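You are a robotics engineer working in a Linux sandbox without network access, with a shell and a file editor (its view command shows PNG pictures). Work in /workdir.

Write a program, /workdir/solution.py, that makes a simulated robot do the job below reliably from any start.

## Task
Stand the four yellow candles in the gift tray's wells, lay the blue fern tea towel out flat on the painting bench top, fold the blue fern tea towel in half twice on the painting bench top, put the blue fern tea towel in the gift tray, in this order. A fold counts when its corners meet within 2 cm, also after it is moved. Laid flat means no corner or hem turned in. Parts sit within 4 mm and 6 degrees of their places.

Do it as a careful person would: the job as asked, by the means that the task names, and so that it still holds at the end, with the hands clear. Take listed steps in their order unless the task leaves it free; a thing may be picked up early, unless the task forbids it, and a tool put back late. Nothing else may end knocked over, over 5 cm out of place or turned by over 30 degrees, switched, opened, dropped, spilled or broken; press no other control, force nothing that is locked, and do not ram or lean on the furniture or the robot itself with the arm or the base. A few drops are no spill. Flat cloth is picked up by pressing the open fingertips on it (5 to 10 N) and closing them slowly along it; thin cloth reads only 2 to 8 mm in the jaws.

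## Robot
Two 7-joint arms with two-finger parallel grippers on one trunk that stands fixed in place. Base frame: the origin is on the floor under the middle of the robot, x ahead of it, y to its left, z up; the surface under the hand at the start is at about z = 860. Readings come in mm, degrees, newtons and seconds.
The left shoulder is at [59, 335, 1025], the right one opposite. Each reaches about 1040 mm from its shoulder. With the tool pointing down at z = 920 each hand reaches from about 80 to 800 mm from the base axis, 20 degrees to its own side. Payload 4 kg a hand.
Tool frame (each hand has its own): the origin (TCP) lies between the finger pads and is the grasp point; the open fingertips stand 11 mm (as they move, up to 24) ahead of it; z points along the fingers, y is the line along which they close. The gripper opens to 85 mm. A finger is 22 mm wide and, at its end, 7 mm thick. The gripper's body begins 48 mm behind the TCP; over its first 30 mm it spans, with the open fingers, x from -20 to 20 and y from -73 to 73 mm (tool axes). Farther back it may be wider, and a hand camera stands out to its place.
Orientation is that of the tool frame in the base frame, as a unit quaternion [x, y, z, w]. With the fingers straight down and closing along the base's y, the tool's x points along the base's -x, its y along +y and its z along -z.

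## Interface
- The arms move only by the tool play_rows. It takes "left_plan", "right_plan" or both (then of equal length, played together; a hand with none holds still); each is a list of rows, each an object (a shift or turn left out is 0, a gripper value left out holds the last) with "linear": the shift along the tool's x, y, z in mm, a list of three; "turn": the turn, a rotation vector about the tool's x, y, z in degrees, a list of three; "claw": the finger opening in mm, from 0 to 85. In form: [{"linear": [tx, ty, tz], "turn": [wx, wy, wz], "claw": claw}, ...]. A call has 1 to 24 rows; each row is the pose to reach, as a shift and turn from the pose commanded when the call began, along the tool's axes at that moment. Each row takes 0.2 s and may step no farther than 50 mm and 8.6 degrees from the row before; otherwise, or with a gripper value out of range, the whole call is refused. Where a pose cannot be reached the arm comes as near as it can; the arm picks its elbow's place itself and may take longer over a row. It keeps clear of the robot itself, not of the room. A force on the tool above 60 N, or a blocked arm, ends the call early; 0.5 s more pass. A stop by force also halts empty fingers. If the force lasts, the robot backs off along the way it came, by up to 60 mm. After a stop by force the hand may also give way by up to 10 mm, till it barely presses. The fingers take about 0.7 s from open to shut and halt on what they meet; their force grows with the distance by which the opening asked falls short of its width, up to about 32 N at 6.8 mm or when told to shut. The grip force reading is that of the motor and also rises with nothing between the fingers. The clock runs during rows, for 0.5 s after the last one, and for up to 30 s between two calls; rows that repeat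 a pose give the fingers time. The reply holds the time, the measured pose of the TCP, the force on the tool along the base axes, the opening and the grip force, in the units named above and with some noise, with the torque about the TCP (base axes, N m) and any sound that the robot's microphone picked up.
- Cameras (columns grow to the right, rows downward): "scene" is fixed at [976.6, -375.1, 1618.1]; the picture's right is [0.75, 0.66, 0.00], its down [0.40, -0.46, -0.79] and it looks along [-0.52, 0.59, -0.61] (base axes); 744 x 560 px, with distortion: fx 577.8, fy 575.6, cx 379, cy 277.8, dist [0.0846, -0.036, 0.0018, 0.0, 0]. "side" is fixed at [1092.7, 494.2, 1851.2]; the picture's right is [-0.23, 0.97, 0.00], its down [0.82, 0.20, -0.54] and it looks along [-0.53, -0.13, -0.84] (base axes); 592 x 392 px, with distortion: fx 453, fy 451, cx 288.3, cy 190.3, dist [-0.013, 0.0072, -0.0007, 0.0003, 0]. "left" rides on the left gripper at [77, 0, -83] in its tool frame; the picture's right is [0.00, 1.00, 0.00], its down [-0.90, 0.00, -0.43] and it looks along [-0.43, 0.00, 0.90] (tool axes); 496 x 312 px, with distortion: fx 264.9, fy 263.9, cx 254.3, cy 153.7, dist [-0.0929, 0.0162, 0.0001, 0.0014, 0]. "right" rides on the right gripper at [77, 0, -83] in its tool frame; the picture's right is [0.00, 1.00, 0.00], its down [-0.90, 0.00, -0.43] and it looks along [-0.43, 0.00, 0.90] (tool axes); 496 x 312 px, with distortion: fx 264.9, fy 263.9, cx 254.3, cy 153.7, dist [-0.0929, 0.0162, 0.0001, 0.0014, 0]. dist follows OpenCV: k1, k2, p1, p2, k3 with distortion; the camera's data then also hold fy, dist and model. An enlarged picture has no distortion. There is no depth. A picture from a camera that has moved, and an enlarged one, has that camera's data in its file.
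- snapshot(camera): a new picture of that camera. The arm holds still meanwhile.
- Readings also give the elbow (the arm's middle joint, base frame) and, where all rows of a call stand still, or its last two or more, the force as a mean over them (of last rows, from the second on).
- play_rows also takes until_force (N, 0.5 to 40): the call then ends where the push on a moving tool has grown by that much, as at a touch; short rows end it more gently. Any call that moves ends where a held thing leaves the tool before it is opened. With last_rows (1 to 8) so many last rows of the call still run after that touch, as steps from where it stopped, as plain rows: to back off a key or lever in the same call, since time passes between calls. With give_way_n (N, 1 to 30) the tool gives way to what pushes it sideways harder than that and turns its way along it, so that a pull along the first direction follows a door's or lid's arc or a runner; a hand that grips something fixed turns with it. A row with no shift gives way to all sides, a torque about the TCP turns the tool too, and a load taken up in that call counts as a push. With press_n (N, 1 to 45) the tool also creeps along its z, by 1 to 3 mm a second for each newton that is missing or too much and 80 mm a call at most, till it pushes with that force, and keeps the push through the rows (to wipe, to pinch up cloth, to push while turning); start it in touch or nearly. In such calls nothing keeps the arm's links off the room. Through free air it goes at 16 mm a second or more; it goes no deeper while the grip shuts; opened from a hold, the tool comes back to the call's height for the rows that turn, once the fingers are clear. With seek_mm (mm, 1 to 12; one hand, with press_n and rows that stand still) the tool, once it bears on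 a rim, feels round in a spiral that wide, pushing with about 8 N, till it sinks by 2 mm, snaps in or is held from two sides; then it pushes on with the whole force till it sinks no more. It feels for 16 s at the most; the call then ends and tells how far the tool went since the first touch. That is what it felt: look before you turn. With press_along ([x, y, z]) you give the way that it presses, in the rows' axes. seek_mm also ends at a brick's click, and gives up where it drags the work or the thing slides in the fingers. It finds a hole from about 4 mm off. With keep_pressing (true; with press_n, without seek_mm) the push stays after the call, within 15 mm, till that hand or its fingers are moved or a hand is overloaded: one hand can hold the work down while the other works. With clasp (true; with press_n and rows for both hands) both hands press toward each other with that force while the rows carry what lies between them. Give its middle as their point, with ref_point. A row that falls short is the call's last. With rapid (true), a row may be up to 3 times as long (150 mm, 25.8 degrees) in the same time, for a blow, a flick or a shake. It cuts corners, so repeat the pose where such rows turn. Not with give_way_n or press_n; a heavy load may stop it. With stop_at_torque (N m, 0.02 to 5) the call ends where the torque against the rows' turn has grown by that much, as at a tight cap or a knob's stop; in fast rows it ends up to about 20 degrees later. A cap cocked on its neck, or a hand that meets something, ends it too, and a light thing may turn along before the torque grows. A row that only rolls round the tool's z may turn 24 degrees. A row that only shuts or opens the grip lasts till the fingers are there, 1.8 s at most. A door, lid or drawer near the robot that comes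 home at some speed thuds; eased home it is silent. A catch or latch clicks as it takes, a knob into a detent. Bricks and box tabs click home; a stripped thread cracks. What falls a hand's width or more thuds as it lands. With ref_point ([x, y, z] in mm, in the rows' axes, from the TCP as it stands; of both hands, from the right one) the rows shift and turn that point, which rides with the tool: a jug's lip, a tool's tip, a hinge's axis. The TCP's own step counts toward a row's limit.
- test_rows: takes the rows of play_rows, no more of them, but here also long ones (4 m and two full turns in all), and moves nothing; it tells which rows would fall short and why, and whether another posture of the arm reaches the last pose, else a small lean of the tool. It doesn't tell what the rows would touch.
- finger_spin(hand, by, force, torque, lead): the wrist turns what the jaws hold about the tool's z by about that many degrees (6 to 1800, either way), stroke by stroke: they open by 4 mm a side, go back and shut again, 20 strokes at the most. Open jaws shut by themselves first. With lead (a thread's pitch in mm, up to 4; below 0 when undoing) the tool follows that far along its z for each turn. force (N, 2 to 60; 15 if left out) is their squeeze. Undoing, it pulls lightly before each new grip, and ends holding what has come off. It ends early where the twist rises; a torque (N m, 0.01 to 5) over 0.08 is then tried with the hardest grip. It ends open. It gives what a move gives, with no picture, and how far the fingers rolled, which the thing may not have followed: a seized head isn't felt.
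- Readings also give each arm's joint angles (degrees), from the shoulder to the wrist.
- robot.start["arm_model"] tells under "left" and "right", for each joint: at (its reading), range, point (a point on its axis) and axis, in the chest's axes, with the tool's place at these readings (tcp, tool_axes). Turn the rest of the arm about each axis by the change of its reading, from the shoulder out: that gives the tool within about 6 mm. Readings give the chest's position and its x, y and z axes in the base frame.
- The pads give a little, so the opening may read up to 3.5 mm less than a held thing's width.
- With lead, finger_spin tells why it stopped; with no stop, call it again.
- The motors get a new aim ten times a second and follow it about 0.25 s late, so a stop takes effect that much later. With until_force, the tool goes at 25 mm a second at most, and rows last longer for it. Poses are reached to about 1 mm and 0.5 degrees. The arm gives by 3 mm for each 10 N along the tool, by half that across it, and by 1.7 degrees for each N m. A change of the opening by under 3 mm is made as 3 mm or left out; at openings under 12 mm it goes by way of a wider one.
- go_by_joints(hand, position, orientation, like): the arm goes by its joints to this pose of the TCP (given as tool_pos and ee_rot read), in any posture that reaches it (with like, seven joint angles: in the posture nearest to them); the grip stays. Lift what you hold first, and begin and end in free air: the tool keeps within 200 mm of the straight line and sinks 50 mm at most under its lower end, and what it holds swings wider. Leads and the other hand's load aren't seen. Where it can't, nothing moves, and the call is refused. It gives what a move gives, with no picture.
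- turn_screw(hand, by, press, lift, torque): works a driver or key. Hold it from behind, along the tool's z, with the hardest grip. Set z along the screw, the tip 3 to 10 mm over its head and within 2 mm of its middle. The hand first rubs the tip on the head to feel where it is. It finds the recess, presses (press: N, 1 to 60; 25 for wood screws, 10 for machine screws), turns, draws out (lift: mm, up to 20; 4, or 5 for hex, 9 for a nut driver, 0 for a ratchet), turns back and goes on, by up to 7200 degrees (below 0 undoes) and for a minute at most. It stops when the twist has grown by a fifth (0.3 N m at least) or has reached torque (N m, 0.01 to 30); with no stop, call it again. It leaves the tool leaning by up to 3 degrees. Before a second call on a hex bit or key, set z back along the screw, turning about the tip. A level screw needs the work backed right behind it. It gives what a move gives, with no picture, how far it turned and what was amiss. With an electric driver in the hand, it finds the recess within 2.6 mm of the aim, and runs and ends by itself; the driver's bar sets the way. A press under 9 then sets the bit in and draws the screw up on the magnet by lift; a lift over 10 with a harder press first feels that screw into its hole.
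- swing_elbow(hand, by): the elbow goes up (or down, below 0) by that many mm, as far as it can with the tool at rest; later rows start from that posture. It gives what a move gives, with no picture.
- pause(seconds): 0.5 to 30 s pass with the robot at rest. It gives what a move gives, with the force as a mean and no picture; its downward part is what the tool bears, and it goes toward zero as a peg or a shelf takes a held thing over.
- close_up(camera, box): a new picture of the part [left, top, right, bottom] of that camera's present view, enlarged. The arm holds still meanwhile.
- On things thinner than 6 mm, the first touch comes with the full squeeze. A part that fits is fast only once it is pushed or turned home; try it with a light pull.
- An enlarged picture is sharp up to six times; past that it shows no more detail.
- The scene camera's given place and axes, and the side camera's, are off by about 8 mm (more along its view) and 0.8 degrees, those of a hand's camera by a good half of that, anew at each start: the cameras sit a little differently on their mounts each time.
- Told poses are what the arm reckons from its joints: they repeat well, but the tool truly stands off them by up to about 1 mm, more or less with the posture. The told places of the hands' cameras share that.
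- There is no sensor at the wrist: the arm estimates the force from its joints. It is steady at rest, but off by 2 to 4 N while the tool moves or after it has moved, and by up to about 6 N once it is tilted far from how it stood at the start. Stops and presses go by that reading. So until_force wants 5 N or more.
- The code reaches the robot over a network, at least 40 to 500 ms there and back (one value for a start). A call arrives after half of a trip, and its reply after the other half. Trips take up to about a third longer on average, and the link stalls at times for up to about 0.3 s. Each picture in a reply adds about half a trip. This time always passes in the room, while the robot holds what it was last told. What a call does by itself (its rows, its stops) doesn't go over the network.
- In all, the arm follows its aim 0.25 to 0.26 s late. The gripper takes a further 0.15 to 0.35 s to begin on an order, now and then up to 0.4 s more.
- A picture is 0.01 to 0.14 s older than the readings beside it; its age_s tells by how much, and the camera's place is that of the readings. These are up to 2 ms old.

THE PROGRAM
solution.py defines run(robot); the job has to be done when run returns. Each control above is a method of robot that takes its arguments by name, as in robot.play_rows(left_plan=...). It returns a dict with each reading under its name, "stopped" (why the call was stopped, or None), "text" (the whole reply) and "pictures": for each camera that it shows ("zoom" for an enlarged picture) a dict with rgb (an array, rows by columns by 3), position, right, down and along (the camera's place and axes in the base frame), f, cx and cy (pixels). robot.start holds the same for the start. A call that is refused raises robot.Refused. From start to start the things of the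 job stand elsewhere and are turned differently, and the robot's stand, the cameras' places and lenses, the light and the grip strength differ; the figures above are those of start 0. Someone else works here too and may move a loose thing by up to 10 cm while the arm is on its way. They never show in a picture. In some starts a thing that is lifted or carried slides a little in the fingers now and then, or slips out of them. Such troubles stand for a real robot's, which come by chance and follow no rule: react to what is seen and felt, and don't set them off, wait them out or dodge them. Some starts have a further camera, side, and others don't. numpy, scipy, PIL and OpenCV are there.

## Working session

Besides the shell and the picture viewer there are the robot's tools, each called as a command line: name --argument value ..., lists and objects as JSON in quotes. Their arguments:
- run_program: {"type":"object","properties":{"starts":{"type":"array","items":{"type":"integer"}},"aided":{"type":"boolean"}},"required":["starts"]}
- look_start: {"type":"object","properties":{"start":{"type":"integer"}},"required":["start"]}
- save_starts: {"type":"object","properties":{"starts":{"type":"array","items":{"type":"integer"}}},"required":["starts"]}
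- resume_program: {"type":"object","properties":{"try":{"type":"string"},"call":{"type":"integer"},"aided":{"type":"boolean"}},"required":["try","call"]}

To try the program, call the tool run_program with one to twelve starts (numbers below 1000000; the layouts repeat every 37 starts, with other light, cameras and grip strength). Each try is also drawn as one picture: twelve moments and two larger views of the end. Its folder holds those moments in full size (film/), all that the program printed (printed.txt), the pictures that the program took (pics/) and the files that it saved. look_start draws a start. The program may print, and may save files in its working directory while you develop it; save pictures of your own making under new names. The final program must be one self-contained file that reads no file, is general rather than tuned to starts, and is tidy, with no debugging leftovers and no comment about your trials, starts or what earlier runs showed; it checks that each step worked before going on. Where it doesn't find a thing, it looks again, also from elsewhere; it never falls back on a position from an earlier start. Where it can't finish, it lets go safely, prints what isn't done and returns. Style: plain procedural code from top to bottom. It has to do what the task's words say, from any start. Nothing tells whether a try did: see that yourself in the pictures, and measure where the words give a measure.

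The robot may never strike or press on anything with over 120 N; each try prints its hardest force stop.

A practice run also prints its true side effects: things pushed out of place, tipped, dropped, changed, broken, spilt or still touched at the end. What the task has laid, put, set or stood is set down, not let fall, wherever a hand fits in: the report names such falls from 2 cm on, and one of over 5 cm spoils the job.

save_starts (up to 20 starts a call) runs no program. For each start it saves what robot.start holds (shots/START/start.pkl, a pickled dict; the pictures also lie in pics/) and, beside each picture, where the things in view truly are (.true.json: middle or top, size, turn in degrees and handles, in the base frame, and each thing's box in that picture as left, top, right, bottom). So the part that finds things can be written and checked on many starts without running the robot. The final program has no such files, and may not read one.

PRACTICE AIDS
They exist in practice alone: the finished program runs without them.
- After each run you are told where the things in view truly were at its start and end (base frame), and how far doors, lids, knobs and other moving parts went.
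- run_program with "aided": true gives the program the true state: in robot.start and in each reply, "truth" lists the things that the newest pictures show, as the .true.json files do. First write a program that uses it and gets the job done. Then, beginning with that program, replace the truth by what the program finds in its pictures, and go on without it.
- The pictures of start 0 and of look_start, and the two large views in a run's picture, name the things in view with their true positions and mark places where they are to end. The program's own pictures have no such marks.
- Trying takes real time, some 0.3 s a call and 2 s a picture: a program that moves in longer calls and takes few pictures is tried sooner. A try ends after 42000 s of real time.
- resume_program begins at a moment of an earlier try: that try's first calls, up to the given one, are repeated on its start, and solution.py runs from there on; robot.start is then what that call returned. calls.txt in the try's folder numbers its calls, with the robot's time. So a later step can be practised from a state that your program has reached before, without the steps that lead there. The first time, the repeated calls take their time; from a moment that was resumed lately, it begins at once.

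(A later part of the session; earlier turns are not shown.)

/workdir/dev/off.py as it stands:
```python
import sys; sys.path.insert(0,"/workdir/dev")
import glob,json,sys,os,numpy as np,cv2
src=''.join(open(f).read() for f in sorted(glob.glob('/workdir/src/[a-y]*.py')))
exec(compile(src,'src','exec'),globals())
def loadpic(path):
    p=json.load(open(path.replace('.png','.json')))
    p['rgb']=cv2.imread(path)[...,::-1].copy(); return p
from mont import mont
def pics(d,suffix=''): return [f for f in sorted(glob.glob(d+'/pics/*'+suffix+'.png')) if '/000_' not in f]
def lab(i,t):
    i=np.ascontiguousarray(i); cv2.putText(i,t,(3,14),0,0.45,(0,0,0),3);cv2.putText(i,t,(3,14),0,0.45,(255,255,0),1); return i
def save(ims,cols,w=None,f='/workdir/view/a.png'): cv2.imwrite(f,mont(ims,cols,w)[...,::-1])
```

```bash
cd /workdir; cat src/e_cloth.py src/f_towel.py
```

```text
# ---------------------------------------------------------------- seeing the towel

def largest(mask):
    blobs = ndimage.label(mask)[0]
    return mask & (blobs == np.bincount(blobs[mask], minlength=1).argmax())


def towel_map(view, near, half, level=BENCH + 2.0):
    """The towel seen from straight above: the points of the map, where the cloth is, and where it is white."""
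    points = grid(near, half, level, STEP)
    red, _, blue = tones(view)
    cool, light = sample(view, blue - red, points), sample(view, red + 3.0, points) - 3.0
    dyed = largest(cv2.morphologyEx((cool > 0.95).astype(np.uint8), cv2.MORPH_CLOSE, disc(8.0 / STEP)) > 0)
    beside = ndimage.distance_transform_edt(~dyed) * STEP
    cloth = (beside < 3.0) & (cool > 0.7) | (beside < 14.0) & (cool > 0.35) & (light + 1.3 * cool > 0.4) | dyed & (cool > 0.3)
    cloth = ndimage.binary_fill_holes(largest(cloth))
    return {"points": points[..., :2], "cloth": cloth, "white": cloth & (cool < 1.0) & (light > -0.5)}


def towel_corners(towel):
    """Corners that lie clear on the bench, best first, each told by its square outline and the hem's stripe.

    A corner holds its place, the ways along its long and its short hem, and a score up to 1."""
    points, cloth, white = towel["points"][::2, ::2], towel["cloth"], towel["white"]
    kinds = [cv2.blur(kind.astype(np.float32), (2, 2))[::2, ::2] for kind in (cloth & ~white, white, ~cloth)]
    patches = [(0, 3.0, 12.0, 3.0, 22.0), (1, STRIPE - 2.2, STRIPE + 2.2, 3.0, 24.0), (0, STRIPE + 8.0, STRIPE + 18.0, 4.0, 20.0),
               (2, -11.0, -3.0, 0.0, 22.0), (2, 0.0, 18.0, -10.0, -3.0), (2, 18.0, 40.0, -10.0, -3.0)]
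    offsets = grid((0.0, 0.0), 50.0, 0.0, 2 * STEP)[..., :2]
    best, ways = np.zeros(points.shape[:2], np.float32), np.zeros(points.shape + (2,))
    for angle in np.arange(0.0, 360.0, 10.0):
        for turn in (-90.0, 90.0):
            u, v = offsets @ along(angle), offsets @ along(angle + turn)
            score = 1.0
            for kind, u0, u1, v0, v1 in patches:
                patch = ((u >= u0) & (u <= u1) & (v >= v0) & (v <= v1)).astype(np.float32)
                score = score * cv2.filter2D(kinds[kind], -1, patch / patch.sum(), borderType=cv2.BORDER_CONSTANT)
            ways[score > best] = along(angle), along(angle + turn)
            best = np.maximum(best, score)
    corners = []
    while best.max() > 0.2 and len(corners) < 6:
        peak = np.unravel_index(best.argmax(), best.shape)
        corners.append(dict(sharpened(towel, points[peak], *ways[peak]), score=float(best[peak])))
        best[np.linalg.norm(points - points[peak], axis=2) < 48.0] = 0.0
    return corners


def sharpened(towel, place, long, short):
    """A corner with its hems turned to agree with the stripe, and its place at the very tip of the cloth."""
    offsets = towel["points"] - place
    u, v = offsets @ long, offsets @ short
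    stripe = offsets[towel["white"] & (np.abs(u - STRIPE) < 11.0) & (v > 0.0) & (v < 42.0)]
    if len(stripe) > 30:
        way = np.linalg.eigh(np.cov(stripe.T))[1][:, 1]
        short = way * np.sign(way @ short)
        long = unit(long - (long @ short) * short)
    distance = np.hypot(u, v)
    near = offsets[towel["cloth"] & (distance < distance[towel["cloth"]].min() + 12.0)]
    depth = near @ unit(long + short)
    return {"place": place + near[depth < depth.min() + 1.5].mean(0) - 2.0 * unit(long + short), "long": long, "short": short}


def pointed_tips(towel):
    """Where the outline stands out most, in the form of corners with a low score."""
    outline = towel["points"][towel["cloth"] & ~ndimage.binary_erosion(towel["cloth"])]
    inside = towel["points"][towel["cloth"]]
    tips = []
    for angle in range(0, 360, 30):
        place = outline[np.argmax(outline @ along(angle))]
        near = inside[np.linalg.norm(inside - place, axis=1) < 45.0] - place
        inward, share = heading(near.mean(0)), len(near) * STEP ** 2 / (np.pi * 45.0 ** 2)
        tips.append({"place": place, "long": along(inward - 45.0), "short": along(inward + 45.0),
                     "score": float(np.clip(1.0 - 2.0 * share, 0.0, 0.55)), "tip": True})
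    return tips


def find_edge(robot, hand):
    """How far ahead the bench's near edge lies."""
    target = at(state["towel"].mean(0), BENCH)
    move(robot, {hand: viewpoint(hand, target, 460.0, 80.0 * SIDE[hand])})
    view = snapshot(robot, hand)
    red, green, cool = tones(view)
    wood = (np.abs(red) < 0.5) & (np.abs(cool - red) < 0.25) & (np.abs(red - green) < 0.12)
    points = grid(target - [130.0, 0.0, 0.0], (170.0, 130.0), BENCH, 2.0)
    share = sample(view, np.maximum(wood, blue(view)), points).mean(1)
    return points[np.argmin(np.cumsum(share - 0.6)), 0, 0]


def hem_end(towel, corner):
    """Follow the long hem from a corner for as long as it runs smoothly along the outline.

    Returns the end in the form of a corner, with the length of the hem up to there."""
    outline = max(cv2.findContours(towel["cloth"].astype(np.uint8), cv2.RETR_EXTERNAL, cv2.CHAIN_APPROX_NONE)[0], key=len)[:, 0]
    outline = ndimage.gaussian_filter1d(towel["points"][outline[:, 1], outline[:, 0]], 2.0, axis=0, mode="wrap")
    outline = np.roll(outline, -np.linalg.norm(outline - corner["place"], axis=1).argmin(), axis=0)
    if (outline[-20] - outline[20]) @ corner["long"] > 0.0:
        outline = outline[::-1]
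    lengths = np.concatenate([[0.0], np.cumsum(np.linalg.norm(np.diff(outline, axis=0), axis=1))])
    path = np.column_stack([np.interp(np.arange(0.0, 460.0, 4.0), lengths, outline[:, k]) for k in (0, 1)])
    inward = np.sign(wrap(heading(corner["short"]) - heading(corner["long"])))
    bends = np.zeros(len(path))
    for k in range(12, len(path) - 6):
        bends[k] = inward * wrap(heading(path[k + 6] - path[k]) - heading(path[k] - path[k - 9]))
    k = next((k for k in range(12, 96) if abs(bends[k]) > 27.0 or path[k, 0] < state["edge"] + 22.0), 96)
    if bends[k] > 27.0:
        k += bends[k:k + 7].argmax()
    long = unit(path[k - 10] - path[k - 2])
    return {"place": path[k], "long": long, "short": along(heading(long) - 90.0 * inward), "score": 0.0, "length": 4.0 * k}


def outline_box(towel, lengthwise):
    """The middle, the two axes and the size of the rectangle round the towel; the first axis is near the given way."""
    points = towel["points"][cv2.morphologyEx(towel["cloth"].astype(np.uint8), cv2.MORPH_OPEN, disc(2.0)) > 0]
    turn = cv2.minAreaRect(points.astype(np.float32))[2] - heading(lengthwise)
    axes = np.array([along(heading(lengthwise) + (turn + 45.0) % 90.0 - 45.0 + side) for side in (0.0, -90.0)])
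    low, high = (points @ axes.T).min(0), (points @ axes.T).max(0)
    return (low + high) / 2 @ axes, axes, high - low


def stand_by(hand, work):
    """A waypoint well to the side of the point at which the other hand works."""
    aside = np.clip(SIDE[hand] * work[1] + 560.0, 200.0, 860.0)
    return to([state["edge"] + 20.0, SIDE[hand] * aside, BENCH + 280.0], 50.0 * SIDE[hand], 0.0, 85.0)


def look_at_towel(robot, hand, near, distance=470.0, level=BENCH + 2.0):
    """A map of the whole towel. Looks farther round where the towel is not near this point."""
    rise(robot, HANDS, 90.0)
    searches = [(0.0, 0.0), (0.0, -300.0), (0.0, 300.0)]
    for _ in range(7):
        target = at(near, level)
        move(robot, {hand: viewpoint(hand, target, distance), other(hand): stand_by(other(hand), target)})
        view = snapshot(robot, hand)
        seen = towel_points(view, target, (330.0, 480.0))
        if len(seen):
            state["towel"] = seen
            near, half = (seen.max(0) + seen.min(0))[:2] / 2, (seen.max(0) - seen.min(0))[:2] / 2
            pixels = project(view, seen)
            if pixels.min() > 10.0 and np.all(pixels.max(0) < [view["rgb"].shape[1] - 10.0, state["finger row"][hand] - 4.0]):
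                return dict(towel_map(close_up(robot, hand, at(near, level), half + 25.0), near, half + 40.0, level), middle=near)
            near, distance = near - [15.0, 0.0], max(distance + 25.0, 3.2 * half[0])
        elif searches:
            near, distance = state["place"] + searches.pop(0), 560.0
    raise GiveUp("the towel was not found again")


# ---------------------------------------------------------------- pinching cloth

def lean_for(hand, point, yaw):
    """The least lean about the fingers' closing line with which the hand reaches this point of the bench."""
    way = along(yaw) * np.sign(along(yaw) @ along(azimuth(hand, point)))
    lean = next((lean for lean in range(0, 40, 2) if reachable(hand, at(point, BENCH + 15.0), lean * way)), 40.0)
    return lean * way


def on_cloth(hand, point, yaw, height, claw=None):
    """A waypoint with the fingertips' lowest edge this high over the point."""
    tilt = lean_for(hand, point, yaw)
    lean = np.linalg.norm(tilt)
    return to(at(point + unit(tilt) * min(lean, 8.0), BENCH + height + 11.0 * np.sin(np.radians(lean))), yaw, tilt, claw)


def corner_hold(hand, corner, end, turn):
    """The best way for this hand to pinch a corner that is then carried to the end and turned by that much.

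    Returns its cost, the point and the heading. The pleat is best along the long hem, with the camera outward."""
    holds = []
    inward = heading(corner["long"]) + np.array([0.0, 0.5, 1.0, 1.5]) * wrap(heading(corner["short"]) - heading(corner["long"]))
    for way, cost in zip(inward, (6.0, 0.0, 6.0, 9.0) if "tip" in corner else PLEATS):
        sine, cosine = np.abs(along(way - inward[0])[::-1])
        insets = 8.0 + 6.0 * np.array([cosine, sine]) + 10.0 * sine * cosine
        point = corner["place"] + insets @ [corner["long"], corner["short"]]
        for yaw, extra in ((way + 180.0, 0.0), (way, 3.0)):
            yaw = near_yaw(hand, point, yaw)
            wound = max(abs(yaw - azimuth(hand, point)), abs(yaw + turn - azimuth(hand, end)))
            lean = np.linalg.norm(lean_for(hand, point, yaw))
            holds.append((cost + extra + 0.6 * lean + max(lean - 16.0, 0.0) + max(wound - 145.0, 0.0), point, yaw))
    return min(holds, key=lambda hold: hold[0])


def holding(hands=HANDS):
    return [hand for hand in hands if 0.6 < reading(hand, "finger_gap") < 25.0]


def check_hold(hands):
    if len(holding(hands)) < len(hands):
        raise Setback("the cloth is not in the fingers")


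def pinch(robot, holds, opening=40.0):
    """Press the open fingertips on the cloth at each hand's point and heading, and shut them along it."""
    hands = list(holds)
    rise(robot, HANDS, 110.0)
    move(robot, {hand: on_cloth(hand, *holds[hand], 130.0, opening) if hand in holds else stand_by(hand, holds[other(hand)][0])
                 for hand in HANDS})
    move(robot, {hand: [on_cloth(hand, *holds[hand], height) for height in (25.0, 3.0)] for hand in hands})
    keep(robot.play_rows(**{hand + "_plan": [{}, {}, {}, {"claw": 0.0}] for hand in hands}, press_n=7.0))
    tighten(robot, hands)
    check_hold(hands)


def press_hems(robot, ways, level=BENCH):
    """Let go, and press down the hem that each pinch leaves standing this way from the fingertips."""
    tips = {hand: pose_of(hand)[0][:2] for hand in ways}
    grip(robot, list(ways), 50.0)
    move(robot, {hand: to(at(tips[hand], level + 32.0)) for hand in ways})
    IRON(robot, ways, tips, level)


def iron(robot, ways, tips, level):
    grip(robot, list(ways), 0.0)
    move(robot, {hand: [to(at(tips[hand] + ahead * way, level + height)) for ahead, height in ((0.0, 15.0), (12.0, 11.0), (21.0, 4.0))]
                 for hand, way in ways.items()}, speed=60.0)
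    keep(robot.play_rows(**{hand + "_plan": [{}] * 6 for hand in ways}, press_n=7.0))


def abandon(robot):
    """After a setback: bring what the hands hold in the air down on the bench, and let go."""
    tips = {hand: pose_of(hand)[0] for hand in holding()}
    if any(tip[2] > BENCH + 30.0 or tip[0] < state["edge"] + 20.0 for tip in tips.values()):
        shift = state["place"] - np.mean(list(tips.values()), axis=0)[:2]
        move(robot, {hand: [to(at(tip, max(tip[2], BENCH + 120.0))), to(at(tip[:2] + shift - [60.0, 0.0], max(tip[2], BENCH + 120.0))),
                            to(at(tip[:2] + shift + [110.0, 0.0], BENCH + 15.0))] for hand, tip in tips.items()})
    grip(robot, HANDS, 60.0)


# ---------------------------------------------------------------- laying the towel flat

def drag(robot, towel, corners, let_go):
    """Draw a corner along the bench, so that the cloth opens behind it. Returns where it was left."""
    plans = []
    for way in (1.0, -1.0):
        for corner in corners + pointed_tips(towel):
            turn = wrap(-90.0 * way - heading(corner["long"] + corner["short"]))
            hem_side = along(heading(corner["long"]) + turn)[0] * ("tip" not in corner)
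            end = state["place"] + [15.0 - 55.0 * hem_side, state["room"][way]]
            travel = min(way * (end - towel["middle"])[1], 400.0)
            worth = 50.0 * corner["score"] + 0.12 * travel - 0.07 * abs(turn)
            worth -= 25.0 * any(np.linalg.norm(corner["place"] - place) < 60.0 for place in let_go)
            worth -= 100.0 * (corner["place"][0] < state["edge"] + 10.0)
            for hand in HANDS:
                cost, point, yaw = corner_hold(hand, corner, end, turn)
                far = max(np.linalg.norm(end - SHOULDER[hand][:2]) - 700.0, 0.0)
                plans.append((worth - cost - 0.05 * far, hand, point, yaw, turn, end))
    _, hand, point, yaw, turn, end = max(plans, key=lambda plan: plan[0])
    pinch(robot, {hand: (point, yaw)})
    before = end - 130.0 * unit(end - towel["middle"])
    path = [to(at(point + 40.0 * unit(before - point), BENCH + 60.0)), to(at(before, BENCH + 55.0), yaw + turn, 0.0),
            to(at(end, BENCH + 7.0), yaw + turn, 0.0)]
    outermost = max(point, end, key=lambda place: -SIDE[hand] * place[1])
    move(robot, {hand: path, other(hand): stand_by(other(hand), outermost)}, speed=200.0)
    grip(robot, [hand], 50.0)
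    return [end]


def hem_pairs(towel, corners, let_go):
    """Pairs of places that may lie on one long hem, each with a measure of doubt."""
    tips = [tip for tip in pointed_tips(towel) if any(np.linalg.norm(tip["place"] - place) < 50.0 for place in let_go)
            and all(np.linalg.norm(tip["place"] - corner["place"]) > 40.0 for corner in corners)]
    for corner in corners:
        end = hem_end(towel, corner)
        met = [second for second in corners if np.linalg.norm(second["place"] - end["place"]) < 30.0 and second["long"] @ end["long"] > 0.7]
        doubt = 0.15 * max(TOWEL_LENGTH - 10.0 - end["length"], 0.0) + 25.0 * (1.0 - corner["score"])
        yield (corner, met[0], doubt + 25.0 * (1.0 - met[0]["score"])) if met else (corner, end, doubt + 12.0)
        for second in corners + tips:
            toward = second["place"] - corner["place"]
            if "tip" in second:
                hems = [along(heading(second["long"] + second["short"]) + side) for side in (45.0, -45.0)]
                long, short = sorted(hems, key=lambda way: way @ toward)
                second = dict(second, long=long, short=short)
            askew = abs(wrap(heading(corner["long"]) - heading(toward))) + abs(wrap(heading(second["long"]) - heading(-toward)))
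            yield corner, second, 14.0 + 0.45 * askew + 25.0 * (2.0 - corner["score"] - max(second["score"], 0.7))


def long_hem(towel, corners, let_go):
    """How both hands best take one long hem: each hand's point, heading and turn. None where no such hem shows."""
    plans = []
    for *pair, doubt in hem_pairs(towel, [corner for corner in corners if corner["score"] > 0.6], let_go):
        pair = dict(zip(HANDS, sorted(pair, key=lambda corner: -corner["place"][1])))
        hem = pair["left"]["place"] - pair["right"]["place"]
        if not 235.0 < np.linalg.norm(hem) < 400.0 or hem[1] < 130.0:
            continue
        doubt += 30.0 * all(any(np.linalg.norm(corner["place"] - place) < 60.0 for place in let_go) for corner in pair.values())
        holds = {}
        for hand, corner in pair.items():
            turn = wrap(-90.0 * SIDE[hand] - heading(corner["long"]))
            cost, point, yaw = corner_hold(hand, corner, state["place"] + [0.0, SIDE[hand] * 180.0], turn)
            doubt += 0.7 * cost + 100.0 * (point[0] < state["edge"] + 12.0)
            holds[hand] = point, yaw, turn
        plans.append((doubt, holds))
    doubt, holds = min(plans, key=lambda plan: plan[0], default=(np.inf, None))
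    return holds if doubt < 62.0 else None


def lay(robot, holds):
    """Hang the towel taut from both hands, and draw it over the bench's near edge onto the top. Returns where they left it."""
    edge, middle = state["edge"], state["place"][1]

    def both(*places):
        return {hand: [to([edge + ahead, middle + SIDE[hand] * width / 2, BENCH + height], yaw + turn, 0.0)
                       for ahead, width, height in places] for hand, (_, yaw, turn) in holds.items()}

    pinch(robot, {hand: hold[:2] for hand, hold in holds.items()})
    width = np.clip(0.93 * np.linalg.norm(holds["left"][0] - holds["right"][0]), 205.0, 320.0)
    move(robot, {hand: [to(at(holds[hand][0], BENCH + 60.0)), *path] for hand, path in both((100.0, width, 270.0)).items()})
    check_hold(HANDS)
    move(robot, both((100.0, 440.0, 270.0)), speed=20.0, until_force=6.0)
    check_hold(HANDS)
    width = pose_of("left")[0][1] - pose_of("right")[0][1] - 5.0
    move(robot, both((-40.0, width, 280.0), (-40.0, width, 110.0), (30.0, width, 60.0), (180.0, width, 35.0), (250.0, width, 6.0)), speed=200.0)
    ends = [pose_of(hand)[0][:2] + [PLEAT, 0.0] for hand in HANDS]
    press_hems(robot, {hand: along(0.0) for hand in HANDS})
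    return ends


def flat_corners(towel, corners):
    """Where the towel lies flat and square to the robot: each hand's near and far corner. Otherwise None."""
    corners = [corner for corner in corners if corner["score"] > 0.6][:4]
    if len(corners) < 4 or towel["cloth"].sum() * STEP ** 2 < 0.955 * TOWEL_LENGTH * TOWEL_WIDTH:
        return None
    places = np.array(sorted((corner["place"] for corner in corners), key=lambda place: -place[1]))
    left, right = (pair[np.argsort(pair[:, 0])] for pair in (places[:2], places[2:]))
    short = np.linalg.norm([left[1] - left[0], right[1] - right[0]], axis=1)
    long = np.linalg.norm(left - right, axis=1)
    if short.min() < TOWEL_WIDTH - 14.0 or long.min() < TOWEL_LENGTH - 16.0 or abs(heading((left - right).sum(0)) - 90.0) > 20.0:
        return None
    return {"left": left, "right": right}


def lay_flat(robot):
    let_go, near = [], state["towel"].mean(0)[:2]
    for _ in range(14):
        towel = look_at_towel(robot, state["towel hand"], near)
        corners = towel_corners(towel)
        flat = flat_corners(towel, corners)
        if flat is not None:
            return flat
        holds = long_hem(towel, corners, let_go)
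        try:
            let_go = drag(robot, towel, corners, let_go) if holds is None else lay(robot, holds)
            near = let_go[0] + 200.0 * unit(towel["middle"] - let_go[0]) if holds is None else state["place"]
        except Setback as setback:
            print("Spreading the towel again:", setback)
            abandon(robot)
    raise GiveUp("the towel does not lie flat")


def find_room(robot):
    """Choose the place on the bench for spreading and folding: beside the tray, where both hands reach."""
    way = np.sign(state["tray side"][1])
    hand = state["towel hand"] = "right" if way > 0 else "left"
    rise(robot, HANDS, 150.0)
    move(robot, {other(hand): parked(other(hand))})
    if hand != state["tray hand"]:
        calibrate(robot, hand, at(state["towel"].mean(0), BENCH + 10.0),
                  lambda a, b: matches(a, b, grid(state["towel"].mean(0), 160.0, BENCH + 10.0, 1.0)))
    state["edge"] = find_edge(robot, hand)
    tray = way * tray_axes()[0][1]
    apart = np.clip(tray, 347.0, 627.0)
    state["place"] = np.array([state["edge"] + 150.0, way * (tray - apart)])
    state["room"] = {way: way * min(apart - 200.0, 330.0), -way: -way * 260.0}


# ---------------------------------------------------------------- folding the towel and putting it in the tray

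def fold_over(robot, folds, height):
    """Carry each hand's pinched hem over to its end, given with the heading there, and leave it lying flat."""
    paths, ways = {}, {}
    for hand, (end, yaw) in folds.items():
        start, first_yaw, _ = pose_of(hand)
        ways[hand] = unit(end - start[:2])
        paths[hand] = [to(at(start[:2] + share * (end - start[:2]), BENCH + 8.0 + lift * height), first_yaw + share * wrap(yaw - first_yaw), 0.0)
                       for share, lift in ((0.06, 0.3), (0.28, 0.8), (0.55, 1.0), (0.8, 0.62), (0.95, 0.22), (1.0, 0.0))]
    move(robot, paths, speed=150.0)
    check_hold(list(folds))
    press_hems(robot, ways, BENCH + 3.0)


def fold_lengthwise(robot, flat):
    """With both hands, fold the near long hem onto the far one."""
    near, far = (np.array([flat[hand][k] for hand in HANDS]) for k in (0, 1))
    hem, far_hem = unit(near[0] - near[1]), unit(far[0] - far[1])
    half = np.linalg.norm(near[0] - near[1]) / 2 - 14.0
    holds, folds = {}, {}
    for hand in HANDS:
        holds[hand] = near.mean(0) + SIDE[hand] * half * hem + 8.0 * along(heading(hem) - 90.0), heading(SIDE[hand] * hem)
        folds[hand] = far.mean(0) + SIDE[hand] * half * far_hem - PLEAT * along(heading(far_hem) - 90.0), heading(SIDE[hand] * far_hem)
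    pinch(robot, holds)
    fold_over(robot, folds, 85.0)
    return far.mean(0) - TOWEL_WIDTH / 4 * along(heading(far_hem) - 90.0), far_hem


def fold_across(robot, middle, axes, size):
    """Fold the strip's end that is away from the tray onto its other end."""
    way = axes[0] * np.sign(axes[0] @ state["tray side"][:2])
    point, end = middle - (size[0] / 2 - 8.0) * way, middle + (size[0] / 2 - PLEAT) * way
    hand = min(HANDS, key=lambda hand: np.linalg.norm([point, end] - SHOULDER[hand][:2], axis=1).max())
    yaw = heading(axes[1])
    pinch(robot, {hand: (point, yaw)})
    move(robot, {other(hand): stand_by(other(hand), max(point, end, key=lambda place: -SIDE[hand] * place[1]))})
    fold_over(robot, {hand: (end, yaw)}, 125.0)
    return middle + TOWEL_LENGTH / 4 * way, way


def put_in_tray(robot, middle, axes, size):
    """Take the folded towel by its open end, and draw it into the tray from the far side to the near."""
    hand, way = state["tray hand"], axes[0]
    point, yaw = middle + (size[0] / 2 - 10.0) * way, heading(way) - 90.0 * np.sign(way[1])
    pinch(robot, {hand: (point, yaw)}, 44.0)
    move(robot, {hand: [to(at(point - 15.0 * way, BENCH + 60.0)), to(at(point - 70.0 * way, BENCH + 170.0)), to(at(point - 80.0 * way, BENCH + 290.0))],
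                 other(hand): parked(other(hand))}, speed=150.0)
    check_hold([hand])
    look_at_tray(robot, hand, None)
    wells, row, across = tray_axes()
    goal, yaw = (wells + 120.0 * across)[:2], yaw + wrap(heading(-row) - heading(way))
    end = goal - (size[0] / 2 - PLEAT) * row[:2]
    move(robot, {hand: to(at(goal + 80.0 * row[:2], BENCH + 290.0), yaw, 0.0)}, speed=150.0)
    check_hold([hand])
    move(robot, {hand: [to(at(end + ahead * row[:2], TRAY_FLOOR + height), yaw, 0.0)
                        for ahead, height in ((150.0, 175.0), (105.0, 125.0), (50.0, 70.0), (12.0, 25.0), (0.0, 10.0))]}, speed=100.0)
    grip(robot, [hand], 44.0)
    return goal, row[:2]
```

```bash
cd /workdir; cat dev/e9.py dev/dbg.py dev/lg.sh dev/build.sh
```

```text
PLEATS=(0.,4.,6.,9.)
trace('find_edge','mounting_error','long_hem','flat_corners','outline_box')
_pinch=pinch
def pinch(robot,holds,*a):
    log('pinch',fmt(holds)); _pinch(robot,holds,*a)
def gs(tag,hs): log(tag,*['%s z%.0f F%.0f gap %.1f gf %.0f'%(h[0],pose_of(h)[0][2]-860,reading(h,'force')[2],reading(h,'finger_gap'),reading(h,'grasp_force')) for h in hs])
def weak(hs): return [h for h in hs if reading(h,'grasp_force')<14]
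def tighten(robot,hs):
    gs('  shut',hs)
    if weak(hs):
        if VAR%2: grip(robot,hs,0.); gs('  again',hs)
        else: keep(robot.play_rows(**{h+'_plan':[{'claw':0.}]*4 for h in hs},press_n=5.)); gs('  pressed again',hs)
    if weak(hs):
        keep(robot.play_rows(**{h+'_plan':[{'linear':[0,0,-6.],'claw':0.}]*4 for h in hs})); gs('  lifted',hs)
def IRON(robot,ways,tips,level):
    h=list(ways)[-1]
    log('  tips',fmt(tips)); tcorners(robot,h)
    iron(robot,ways,tips,level); gs('  ironed',ways)
_look=look_at_towel
def look_at_towel(robot,hand,near,*a,**k):
    t=_look(robot,hand,near,*a,**k)
    log('SEE area %.3f'%(t['cloth'].sum()*STEP**2/95000)); tcorners(robot,None)
    return t
NP=[0]
_tc=towel_corners
def towel_corners(t):
    r=_tc(t); log('  seen',[(c['place'].round().astype(int).tolist(),round(c['score'],2)) for c in r if c['score']>.45]); return r
_mv=move
def move(robot,paths,*a,**k):
    r=_mv(robot,paths,*a,**k)
    if 'until_force' in k and len(paths)==2: gs('  taut %s W %.0f'%(r,pose_of('left')[0][1]-pose_of('right')[0][1]),HANDS)
    return r
def setup(robot):
    keep(robot.start); learn_lenses(robot); unwind_wrists(robot)
    survey(robot)
    w=state['wells'].mean(0)
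    state["tray side"]=unit(w-state['towel'].mean(0)); state['tray hand']='none'
    find_room(robot); log('room',fmt(state['place']))
    state['tray hand']=min(HANDS, key=lambda hand: np.linalg.norm(w - SHOULDER[hand])); state['finger row'].setdefault('left',190)
def rest(robot,flat):
    h=state['towel hand']
    log('FOLD1'); near,way=fold_lengthwise(robot,flat)
    box=outline_box(look_at_towel(robot,h,near,400.),way)
    log('FOLD2'); near,way=fold_across(robot,*box)
    box=outline_box(look_at_towel(robot,h,near,300.,BENCH+6),way)
    log('TRAY'); near,way=put_in_tray(robot,*box)
    box=outline_box(look_at_towel(robot,state['tray hand'],near,330.,TRAY_FLOOR+6),way)
def run(robot):
    global VAR
    VAR=which(robot)
    n=[0]; _fc=flat_corners
    def fc(*a):
        r=_fc(*a); n[0]+=1
        if r is None and n[0]>=6: raise GiveUp('enough')
        return r
    globals()['flat_corners']=fc
    try:
        setup(robot)
        rest(robot,lay_flat(robot))
    except (GiveUp,Setback) as e: print(e)

import time
STARTS={(356, 410, 1201): 0, (373, -49, 1204): 1, (342, 158, 1208): 2, (390, 449, 1128): 3, (408, 476, 1140): 4, (344, 150, 1204): 5, (417, 194, 1164): 6, (414, 199, 1158): 7, (416, 196, 1108): 8, (385, 252, 1168): 9, (361, 105, 1165): 10, (271, 609, 1189): 11, (386, 250, 1155): 12, (432, 157, 1141): 13, (356, 292, 1175): 14, (325, 435, 1208): 15, (370, 70, 1182): 16, (391, 242, 1142): 17, (401, 226, 1145): 18, (357, 118, 1157): 19, (376, 264, 1151): 20, (352, 296, 1201): 21, (433, 154, 1114): 22, (387, 247, 1187): 23, (296, 589, 1198): 24, (367, 82, 1176): 25, (342, 422, 1199): 26, (335, 546, 1154): 27, (354, 128, 1196): 28, (332, 177, 1213): 29, (454, 432, 1127): 30, (411, 486, 1161): 31, (444, 313, 1112): 32, (366, 279, 1212): 33, (420, 187, 1160): 34, (334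, 174, 1194): 35, (309, 214, 1210): 36}
T0=time.time()
def which(robot):
    p=np.array(robot.start['left_tool_pos'])
    return STARTS[min(STARTS,key=lambda k:np.linalg.norm(p-k))]
def log(*a):
    with open('log.txt','a') as f: print('[%.1f/%.0f]'%(state['reading']['t'],time.time()-T0),*a,file=f)
def brief(tag,hs=HANDS):
    log(tag,*["| %s %s F%s gap %.1f gf %.1f"%(h[0],pose_of(h)[0].round(1).tolist(),reading(h,'force').tolist(),reading(h,'finger_gap'),reading(h,'grasp_force')) for h in hs])
_keep=keep
def keep(r):
    if r.get('truth'):
        for t in r['truth']:
            if 'votive' not in t['name']: state.setdefault('truth',{})[t['name']+('_top' if 'top' in t else '')]=t
        state['truth_all']=r['truth']
    r=_keep(r)
    if r.get('stopped') and 'as was asked' not in r['stopped']: log('STOP',r['stopped'][:90])
    return r
def snap(robot,c): return keep(robot.snapshot(camera=c))['pictures'][c]
def tw(): return state['truth']['blue fern tea towel']
def tcorners(robot,cam='scene'):
    if cam: snap(robot,cam)
    t=tw(); log('corners',np.array(t['own_corners'],int).tolist(),'open',t['lies_open'],'top',t['top_z']); return np.array(t['own_corners'])
def zoom(robot,P,cam='side',half=50):
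    p=robot.start['pictures'][cam]
    d=np.array(P,float)-p['position']; z=d@p['along']; u=p['f']*(d@p['right'])/z+p['cx']; v=p['f']*(d@p['down'])/z+p['cy']
    H,W=p['rgb'].shape[:2]; hv=half*H/W
    u=np.clip(u,half,W-half);v=np.clip(v,hv,H-hv)
    return keep(robot.close_up(camera=cam,box=[int(u-half),int(v-hv),int(u+half),int(v+hv)]))['pictures']['zoom']
def fmt(x):
    if isinstance(x,np.ndarray): return str(np.round(x,2 if np.abs(x).max(initial=0)<=1.01 else 1).tolist()) if x.size<=16 else '<%s>'%(x.shape,)
    if isinstance(x,(float,np.floating)): return '%.2f'%x
    if isinstance(x,dict): return '{'+','.join('%s:%s'%(k,fmt(v)) for k,v in x.items())+'}' if 'rgb' not in x else 'view'
    if isinstance(x,(list,tuple)): return '('+','.join(fmt(v) for v in x[:8])+')'
    if callable(x) or hasattr(x,'play_rows'): return ''
    return str(x)
def trace(*names,args=False,hands=False):
    for n in names:
        def mk(n,f):
            def w(*a,**k):
                r=f(*a,**k)
                log(n,*([fmt(list(a)),fmt(k)] if args else []),'->',fmt(r))
                if hands:
                    hs=[h for h in HANDS if any(isinstance(x,(str,list,tuple,dict)) and (h==x if isinstance(x,str) else any(isinstance(y,str) and y==h for y in x)) for x in a)]
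                    brief('   ',hs)
                return r
            return w
        globals()[n]=mk(n,globals()[n])
_move=move
def move(robot,paths,*a,**k):
    try: return _move(robot,paths,*a,**k)
    except Setback as e:
        if 'fell' in str(e): log('SHORT',fmt(paths)); brief('  ')
        raise
_print=print
def print(*a,**k):
    if 'file' in k: return _print(*a,**k)
    log('PRINT',*[str(x)[:110] for x in a])
def tcandles(tag='true'):
    log(tag,[(c['centre'],c['tilt']) for c in state.get('truth_all',[]) if 'votive' in c['name']])
#!/bin/sh
# compact log view: lg.sh run_dir [pattern]
grep -vE "${2:-^$}" $1/log.txt | sed -E 's/^\[([0-9]+)\.[0-9]\/[0-9]+\]/\1/; s/\.0([],) ])/\1/g; s/, /,/g' | cut -c1-${3:-170}
cd /workdir; cat src/[a-y]*.py dev/dbg.py dev/$1.py > solution.py; python3 -c "import solution"
```

```bash
cd /workdir; cat src/c_see.py src/d_candles.py; cat dev/seq.py dev/e8.py
```

```text
# ---------------------------------------------------------------- colours

def tones(view):
    """Each pixel's red, green and blue as logarithms, less those of the wood in the same picture."""
    colour = np.log(cv2.GaussianBlur(view["rgb"].astype(np.float32), (0, 0), 0.6) + 8.0)
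    warmth = colour[..., 0] - colour[..., 2]
    wood = (warmth > 0.35) & (warmth < 1.0) & (colour[..., 0] > 4.5) & (colour[..., 0] - colour[..., 1] < 0.45)
    usual = np.median(colour[wood], 0) if wood.sum() > 500 else np.log([188.0, 150.0, 100.0])
    return np.moveaxis(colour - usual.astype(np.float32), -1, 0)


def yellow(view):
    red, green, blue = tones(view)
    return ((green - blue > 0.33) & (red - green < 0.2) & (red > -1.1)).astype(np.float32)


def blue(view):
    red, _, blue = tones(view)
    return (blue - red > 0.95).astype(np.float32)


def disc(radius):
    steps = np.arange(-np.ceil(radius), np.ceil(radius) + 1)
    return (np.hypot(steps[:, None], steps) <= radius).astype(np.uint8)


# ---------------------------------------------------------------- finding the wells and the candles

def hollowness(view, points):
    """How much each point looks like the middle of an empty well: an orange rim, darker within on all sides."""
    step = points[1, 0, 0] - points[0, 0, 0]
    red, green, _ = tones(view)
    light, orange = sample(view, red + 2.0, points) - 2.0, sample(view, red - green, points)
    offsets = grid((0.0, 0.0), np.ceil(25.0 / step) * step, 0.0, step)
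    radius, bearing = np.linalg.norm(offsets, axis=2), np.arctan2(offsets[..., 1], offsets[..., 0])
    spread = 0.7 + 0.5 * step
    outer, inner = (np.exp(-((radius - WELL_RADIUS - sign * 1.2 * spread) / spread) ** 2) for sign in (1.0, -1.0))

    def mean(image, weights):
        return cv2.filter2D(image, -1, weights / weights.sum())

    sides = [np.cos(bearing - side) > 0.8 for side in np.radians(np.arange(0, 360, 60))]
    drops = np.sort([mean(light, outer * side) - mean(light, inner * side) for side in sides], axis=0)
    likely = (mean(light, outer) > -0.4) & (mean(light, radius < 10.0) > -0.8)
    likely &= mean(orange, outer) > np.maximum(mean(orange, radius < 10.0) + 0.01, -0.01)
    return likely * np.mean(np.minimum(drops[:3 if step > 1.0 else 6], 0.5), axis=0)


def find_wells(view, near, half=260.0):
    """The middles of the four wells and which of them are empty; None where their row does not show."""
    step = 1.5
    points = grid(near, half, RACK, step)
    empty = np.clip(hollowness(view, points) / 0.12, 0.0, 1.0)
    tops = sample(view, yellow(view), points + UP * (TRAY_FLOOR + CANDLE_LENGTH - RACK))
    filled = cv2.filter2D(tops, -1, disc(14.0 / step) / disc(14.0 / step).sum())
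    either = cv2.dilate(np.maximum(empty, 0.7 * filled ** 2), disc(2.0)) + 0.1 * empty
    spots = np.concatenate([np.argwhere(empty > 0.7), 3 * np.argwhere(filled[::3, ::3] > 0.95)])[:2000]
    if not len(spots):
        return None
    rows = np.array([[(k - slot) * WELL_PITCH / step * along(angle) for k in range(4)]
                     for angle in np.arange(-90.0, 90.0, 1.5) for slot in range(4)])
    cells = np.clip(spots[:, None, None] + np.round(rows).astype(int), 0, np.array(either.shape) - 1)
    scores = either[cells[..., 0], cells[..., 1]]
    scores = scores.sum(2) * (scores.min(2) > 0.5)
    spot, row = np.unravel_index(scores.argmax(), scores.shape)
    if scores[spot, row] == 0.0:
        return None
    wells = points[tuple(cells[spot, row].T)]
    free = filled[tuple(cells[spot, row].T)] < 0.6
    for k in np.flatnonzero(free):
        wells[k] = well_middle(view, wells[k])[0]
    return wells, free


def well_middle(view, guess):
    """The middle of the empty well near this guess, and how plainly it shows."""
    points = grid(guess, 34.0, RACK, 0.5)
    score = hollowness(view, points)[50:-50, 50:-50]
    best = np.unravel_index(score.argmax(), score.shape)
    return points[50:-50, 50:-50][best], score[best]


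def same_wells(first, second, near):
    """Pixels of the wells in two views."""
    for view in (first, second):
        if "wells" not in view:
            view["wells"] = (find_wells(view, near, 150.0) or [[]])[0]
    pairs = [(a, b) for a in first["wells"] for b in second["wells"] if np.linalg.norm(a - b) < 25.0]
    return tuple(project(view, np.reshape(pairs, (-1, 2, 3))[:, k]) for k, view in enumerate((first, second)))


def candle_spots(view, near, half=420.0):
    """Rough places of all that is yellow and of a candle's width."""
    step = 2.0
    points = grid(near, half, BENCH + 40.0, step)
    mask = (sample(view, yellow(view), points) > 0.5).astype(np.uint8)
    depth = cv2.distanceTransform(mask, cv2.DIST_L2, 5) * step
    blobs = ndimage.label(mask)[0]
    spots = []
    for blob in np.unique(blobs[depth > 11.0]):
        inside = np.where(blobs == blob, depth, 0.0)
        if inside.max() > 27.0 or (blobs == blob).sum() * step ** 2 > 9000.0:
            continue
        while inside.max() > 11.0:
            peak = points[np.unravel_index(inside.argmax(), inside.shape)]
            spots.append(points[(inside > inside.max() - 3.0) & (np.linalg.norm(points - peak, axis=2) < 26.0)].mean(0))
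            inside[np.linalg.norm(points - spots[-1], axis=2) < 38.0] = 0.0
    return spots


def candle_rims(middle, axis):
    """Points round both ends of a candle."""
    across = unit(np.cross(axis, [0.6, 0.0, 0.8] if abs(axis[2]) > 0.9 else UP))
    ring = np.array([along(angle) for angle in range(0, 360, 10)]) @ [across, np.cross(axis, across)]
    return np.concatenate([middle + CANDLE_RADIUS * ring + end * axis * CANDLE_LENGTH / 2 for end in (-1.0, 1.0)])


def fit_candle(view, near):
    """The middle and the axis (toward the wick) of the candle nearest to this point, or None."""
    blobs, count = ndimage.label(cv2.morphologyEx(yellow(view), cv2.MORPH_OPEN, disc(3.0)))
    shapes = [np.argwhere(blobs == blob)[:, ::-1] for blob in range(1, count + 1)]
    shapes = [shape for shape in shapes if len(shape) > 400]
    if not shapes:
        return None
    shape = min(shapes, key=lambda pixels: np.linalg.norm(pixels - project(view, near), axis=1).min())
    directions = np.array([along(angle) for angle in range(0, 360, 15)])
    extent = (shape @ directions.T).max(0)
    pixel = np.linalg.norm(near - view["origin"]) / view["matrix"][0, 0]
    flat = on_plane(view, shape[::7], BENCH + CANDLE_RADIUS)[:, :2]
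    lengthwise = heading(np.linalg.eigh(np.cov(flat.T))[1][:, 1])
    fits = []
    for upright, z in ((True, BENCH + 4.0 + CANDLE_LENGTH / 2), (False, BENCH + CANDLE_RADIUS)):

        def placed(guess):
            return at(guess, z), UP if upright else at(along(guess[2]), 0.0)

        def misses(guess):
            outline = (project(view, candle_rims(*placed(guess))) @ directions.T).max(0)
            return np.append((outline - extent) * pixel + guess[3], guess[3])

        fit = least_squares(misses, [*flat.mean(0), lengthwise, 0.0], loss="soft_l1")
        fits.append((np.sqrt(np.mean(fit.fun ** 2)), *placed(fit.x)))
    miss, middle, axis = min(fits, key=lambda fit: fit[0])
    if miss > 3.0:
        return None
    if axis[2] < 0.5 and wick_shows(view, middle, -axis) > wick_shows(view, middle, axis):
        axis = -axis
    return middle, axis


def wick_shows(view, middle, axis):
    """How plainly a pale thread stands out from this end of a lying candle."""
    out, across = np.meshgrid(np.arange(32.5, 37.0, 0.5), np.arange(-7.0, 7.1, 0.4), indexing="ij")
    points = middle + out[..., None] * axis + across[..., None] * np.cross(UP, axis)
    pale = sample(view, tones(view)[2], points).mean(0)
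    return np.max(pale[8:-8] - np.maximum(pale[:-16], pale[16:]))


# ---------------------------------------------------------------- the first look round

def survey(robot):
    """Look over the bench with both hands for the tray's wells and the towel."""
    for x, y in ((570.0, 430.0), (570.0, 200.0), (520.0, 750.0), (750.0, 430.0)):
        targets = {hand: np.array([x, y * SIDE[hand], BENCH]) for hand in HANDS}
        move(robot, {hand: viewpoint(hand, target, 520.0) for hand, target in targets.items()})
        for hand, target in targets.items():
            view = snapshot(robot, hand)
            found = None if "wells" in state else find_wells(view, target, (240.0, 450.0))
            if found is not None:
                state["wells"] = found[0]
            cloth = towel_points(view, target, (300.0, 500.0))
            if len(cloth) > len(state.get("towel", [])):
                state["towel"] = cloth
        if "wells" in state and "towel" in state:
            return
    raise GiveUp("the %s was not found" % ("towel" if "wells" in state else "tray"))


def towel_points(view, near, half):
    """Points of the largest blue thing in view, if it is large enough to be the towel."""
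    step = 3.0
    points = grid(near, half, BENCH + 10.0, step)
    mask = largest(cv2.morphologyEx(sample(view, blue(view), points), cv2.MORPH_CLOSE, disc(3.0)) > 0.5)
    return points[mask & (mask.sum() * step ** 2 > 6000.0)]


# ---------------------------------------------------------------- the candles

def tray_axes():
    """The middle of the row of wells, the way along it (away from the robot) and the way to the towel's place."""
    wells = state["wells"]
    row = unit(wells[3] - wells[0])
    row *= np.sign(row[0])
    across = np.cross(UP, row)
    return wells.mean(0), row, across * np.sign(across @ state["tray side"])


def look_at_tray(robot, hand, claw=85.0):
    """A view of the tray and what lies before it, and which wells are empty. Follows the tray if it has moved."""
    middle, row, across = tray_axes()
    for shift, distance in ((-60.0, 440.0), (0.0, 350.0), (0.0, 540.0), (120.0, 500.0), (-180.0, 500.0)):
        rise(robot, [hand], 110.0)
        move(robot, {hand: viewpoint(hand, middle + shift * across + 15.0 * row, distance, heading(row), claw)})
        view = snapshot(robot, hand)
        found = find_wells(view, middle)
        if found is not None:
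            state["wells"] = found[0]
            return view, found[1]
    raise GiveUp("the tray's wells were not found again")


def loose_candles(view, free):
    middle = tray_axes()[0]
    spots = [spot for spot in candle_spots(view, middle)
             if all(np.linalg.norm((spot - well)[:2]) > 26.0 for well in state["wells"][~free])]
    return sorted(spots, key=lambda spot: abs((spot - middle) @ tray_axes()[2]))


def find_candle(robot, hand, spot):
    """Look straight down on the candle at this spot. Returns its middle and its axis."""
    for _ in range(3):
        spot = at(spot, BENCH + 30.0)
        rise(robot, [hand], 110.0)
        move(robot, {hand: viewpoint(hand, spot, 240.0, heading(tray_axes()[1]))})
        candle = fit_candle(close_up(robot, hand, spot, 65.0), spot)
        if candle is None:
            break
        if np.linalg.norm((candle[0] - spot)[:2]) < 20.0:
            return candle
        spot = candle[0]
    raise Setback("no candle shows there")


def holds_candle(hand):
    return 29.5 < reading(hand, "finger_gap") < 40.0 and reading(hand, "grasp_force") > 8.0


def take_candle(robot, hand, middle, axis, others, floor=BENCH + 8.0):
    """Take a candle that stands on this floor by its top, or a lying one near its wick."""
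    upright = axis[2] > 0.5
    if upright:
        def room(yaw):
            fingers = [middle[:2] + side * 33.0 * along(yaw + 90.0) for side in (-1.0, 1.0)]
            return min([42.0] + [np.linalg.norm(finger - spot[:2]) for finger in fingers for spot in others])

        yaw = max(heading(tray_axes()[1]) + np.array([0.0, 20.0, -20.0, 45.0, -45.0, 70.0, -70.0, 90.0]), key=room)
        tip, tilt = at(middle, floor + 26.0), np.zeros(2)
    else:
        yaw = heading(axis)
        tip, tilt = at(middle + 12.0 * axis, BENCH + 18.0), -6.0 * along(yaw)
    move(robot, {hand: to(at(tip, BENCH + 100.0), yaw, tilt, 54.0)})
    view = snapshot(robot, hand)
    if sample(view, yellow(view), middle + 0.7 * (candle_rims(middle, axis)[None] - middle)).mean() < 0.85:
        raise Setback("the candle has been moved")
    move(robot, {hand: to(tip, yaw, tilt)}, speed=100.0)
    if not upright:
        move(robot, {hand: to(at(tip, touch_down(robot, hand, BENCH - 2.0) + 3.0))})
    grip(robot, [hand], 26.0)
    if not holds_candle(hand):
        raise Setback("the candle was missed")


def free_spot(hand, others):
    """A bare place before the tray that the hand reaches both lying level and pointing down."""
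    middle, row, across = tray_axes()
    tray = middle + 93.0 * across + grid((0.0, 0.0), 120.0, 0.0, 30.0).reshape(-1, 3) @ [row, across, UP]
    things = np.concatenate([tray, state["towel"][::20], np.reshape(others, (-1, 3))])[:, :2]

    def worth(spot):
        lane = spot[:2] - np.arange(-20.0, 320.0, 20.0)[:, None] * along(azimuth(hand, spot))
        room = np.linalg.norm(lane[:, None] - things, axis=2).min()
        depth, distance = (spot - middle) @ row, (middle - spot) @ across
        margin = min(depth + 130.0, 290.0 - depth, distance - 80.0, 480.0 - distance - max(depth - 180.0, 0.0))
        return min(room, 2.0 * margin, 120.0) - 0.03 * abs(distance - 200.0)

    return max((at(SHOULDER[hand][:2] + reach * along(angle), BENCH) for reach in (590.0, 625.0, 660.0)
                for angle in np.arange(-80.0, 80.0, 2.0)), key=worth)


def stand_up(robot, hand, others):
    """Stand the lying candle that the hand holds on a bare part of the bench. Returns that place."""
    spot = free_spot(hand, others)
    yaw = azimuth(hand, spot)
    tip = at(spot[:2] + 16.0 * along(yaw), BENCH + 40.0)
    move(robot, {hand: [to(at(pose_of(hand)[0], BENCH + 90.0)), to(tip + 55.0 * UP, yaw, 0.0),
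                        to(tip + 55.0 * UP, yaw, 82.0 * along(yaw)), to(tip + 20.0 * UP)]})
    touch_down(robot, hand, tip[2] - 6.0)
    grip(robot, [hand], 52.0)
    move(robot, {hand: [to(pose_of(hand)[0] + 25.0 * UP, claw=70.0), to(tip + 100.0 * UP), to(tip + 130.0 * UP, yaw, 0.0)]})
    return spot


def put_in_well(robot, hand, well):
    """Stand the held candle in this well."""
    _, row, across = tray_axes()
    yaw = heading(row)
    move(robot, {hand: [to(at(pose_of(hand)[0], BENCH + 115.0)), to(at(well - 55.0 * row, BENCH + 115.0), yaw, 0.0)]})
    well, shows = well_middle(close_up(robot, hand, well, 45.0), well)
    if shows < 0.08:
        raise Setback("the well has been moved")

    def lower(ahead, aside):
        place, here = at(well + ahead * row + aside * across, RACK + 44.0), pose_of(hand)[0]
        height = max(here[2], place[2])
        move(robot, {hand: [to(at(here, height)), to(at(place, height)), to(place, yaw, 0.0)]}, speed=100.0)
        if not holds_candle(hand):
            raise Setback("the candle slipped out")
        return touch_down(robot, hand, TRAY_FLOOR + 18.0)

    if lower(0.0, 0.0) > TRAY_FLOOR + 31.0:
        # The rack beside the well tells how far the candle stands out from the fingers.
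        rack = lower(0.0, 11.0)
        trials = [(0.0, 0.0), (2.5, 0.0), (-2.5, 0.0), (0.0, 2.2), (0.0, -2.2), (5.0, 0.0), (-5.0, 0.0), (7.5, 0.0), (-7.5, 0.0)]
        if not any(lower(*trial) < rack - 7.0 for trial in trials):
            raise Setback("the candle does not go into its well")
    grip(robot, [hand], 48.0)


def put_candle_aside(robot, hand, others):
    """After a setback: set down what the hand still holds, and draw the hand away."""
    if holds_candle(hand):
        spot = free_spot(hand, others)
        move(robot, {hand: [to(at(pose_of(hand)[0], BENCH + 120.0)), to(at(spot, BENCH + 120.0), azimuth(hand, spot), 0.0),
                            to(at(spot, BENCH + 50.0))]})
        touch_down(robot, hand, BENCH)
    grip(robot, [hand], 54.0)
    rise(robot, [hand], 130.0)


def stand_candles(robot):
    middle = state["wells"].mean(0)
    state["tray side"] = unit(middle - state["towel"].mean(0))
    hand = state["tray hand"] = min(HANDS, key=lambda hand: np.linalg.norm(middle - SHOULDER[hand]))
    move(robot, {other(hand): parked(other(hand))})
    calibrate(robot, hand, middle, lambda a, b: same_wells(a, b, middle), shifts=(120.0, -120.0))
    failed = []
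    for _ in range(20):
        view, free = look_at_tray(robot, hand)
        if not free.any():
            return
        spots = loose_candles(view, free)
        for shift in ((130.0, -220.0), (-60.0, -260.0), (60.0, 200.0), (250.0, 0.0)):
            if not spots:
                move(robot, {hand: viewpoint(hand, tray_axes()[0] + np.array(shift) @ tray_axes()[1:], 480.0)})
                spots = loose_candles(snapshot(robot, hand), free)
        if not spots:
            break
        spot = min(spots, key=lambda spot: sum(np.linalg.norm(spot - place) < 25.0 for place in failed))
        others = [place for place in spots if place is not spot] + list(state["wells"][~free])
        try:
            middle, axis = find_candle(robot, hand, spot)
            take_candle(robot, hand, middle, axis, others)
            if axis[2] < 0.5:
                middle, axis = find_candle(robot, hand, stand_up(robot, hand, others))
                if axis[2] < 0.5:
                    raise Setback("the candle did not stay standing")
                take_candle(robot, hand, middle, axis, others, BENCH)
            put_in_well(robot, hand, min(state["wells"][free], key=lambda well: np.linalg.norm(well - middle)))
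        except Setback as setback:
            print("Beginning a candle again:", setback)
            failed.append(spot)
            put_candle_aside(robot, hand, others)
    raise GiveUp("%d of the wells stayed empty" % free.sum())

# seq.py run_dir... : plan views of every towel look with true corners (digits) and next pinch points
exec(open('/workdir/dev/off.py').read())
import re,ast
def looks(d):
    L=open(d+'/log.txt').read().split('\n'); out=[]
    for l in L:
        if ' SEE ' in l: out.append({'t':l[1:l.index('.')],'pinch':[],'note':''})
        elif out and ' corners ' in l and 'Q' not in out[-1]:
            out[-1]['Q']=ast.literal_eval(l[l.index('[[' ):l.index(']]')+2]); out[-1]['open']=l.split('open ')[1].split()[0]
        elif out and ' pinch ' in l:
            out[-1]['pinch']+=[(h,float(x),float(y),float(a)) for h,x,y,a in re.findall(r'(left|right):\(\[([-\d.]+), ([-\d.]+)\],([-\d.]+)',l)]
        elif out and 'PRINT' in l: out[-1]['note']+=l.split(':')[-1][:24]
    return out
def plan(f,k,half=(200,260),step=1.7,err=np.zeros(6)):
    v=lens(loadpic(f),err); H,W=v['rgb'].shape[:2]
    c=on_plane(v,[[W/2,H/2]],BENCH)[0]; P=grid(c,half,BENCH+2,step)
    im=np.ascontiguousarray(sample(v,v['rgb'],P)[::-1,::-1]); H,W=im.shape[:2]
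    px=lambda p:(int(W-1-(p[1]-P[0,0,1])/step),int(H-1-(p[0]-P[0,0,0])/step))
    for i,q in enumerate(k.get('Q',[])): cv2.putText(im,str(i),tuple(np.add(px(q),(-4,4)).tolist()),0,0.45,(255,60,60),2)
    for h,x,y,a in k['pinch']:
        p=np.array([x,y]); cv2.line(im,px(p-20*along(a+90)),px(p+20*along(a+90)),(0,255,0) if h=='left' else (255,0,255),2)
    return lab(im,'%s t%s %s %s'%(f.split('/')[-3][9:],k['t'],k.get('open'),k['note']))
if __name__=='__main__':
    rows=[]; n=int(os.environ.get('N',6)); a=int(os.environ.get('A',0)); step=float(os.environ.get('STEPMM',1.9))
    for d in sys.argv[1:]:
        ks=looks(d); fs=pics(d,'_zoom')[-len(ks):] if not os.path.exists(d+'/zooms.txt') else [d+'/pics/%s_zoom.png'%x for x in open(d+'/zooms.txt').read().split()]
        r=[plan(f,k,step=step) for f,k in list(zip(fs,ks))[a:a+n]]
        rows+=r+[np.zeros((10,10,3),np.uint8)]*(n-len(r))
    save(rows,n)
trace('find_candle','free_spot','put_in_well','loose_candles','mounting_error')
trace('take_candle','touch_down','stand_up','grip',hands=True)
_l=look_at_tray
def look_at_tray(robot,hand):
    r=_l(robot,hand); log('wells',fmt(state['wells'][:,:2]),r[1]); tcandles(); return r
def run(robot):
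    keep(robot.start); learn_lenses(robot); unwind_wrists(robot)
    try:
        survey(robot); log('survey',fmt(state['wells']),fmt(state['towel'].mean(0)))
        stand_candles(robot)
    except GiveUp as e: print(e)
```

```bash
cd /workdir; sh dev/build.sh e9
```

```text
(no output)
```

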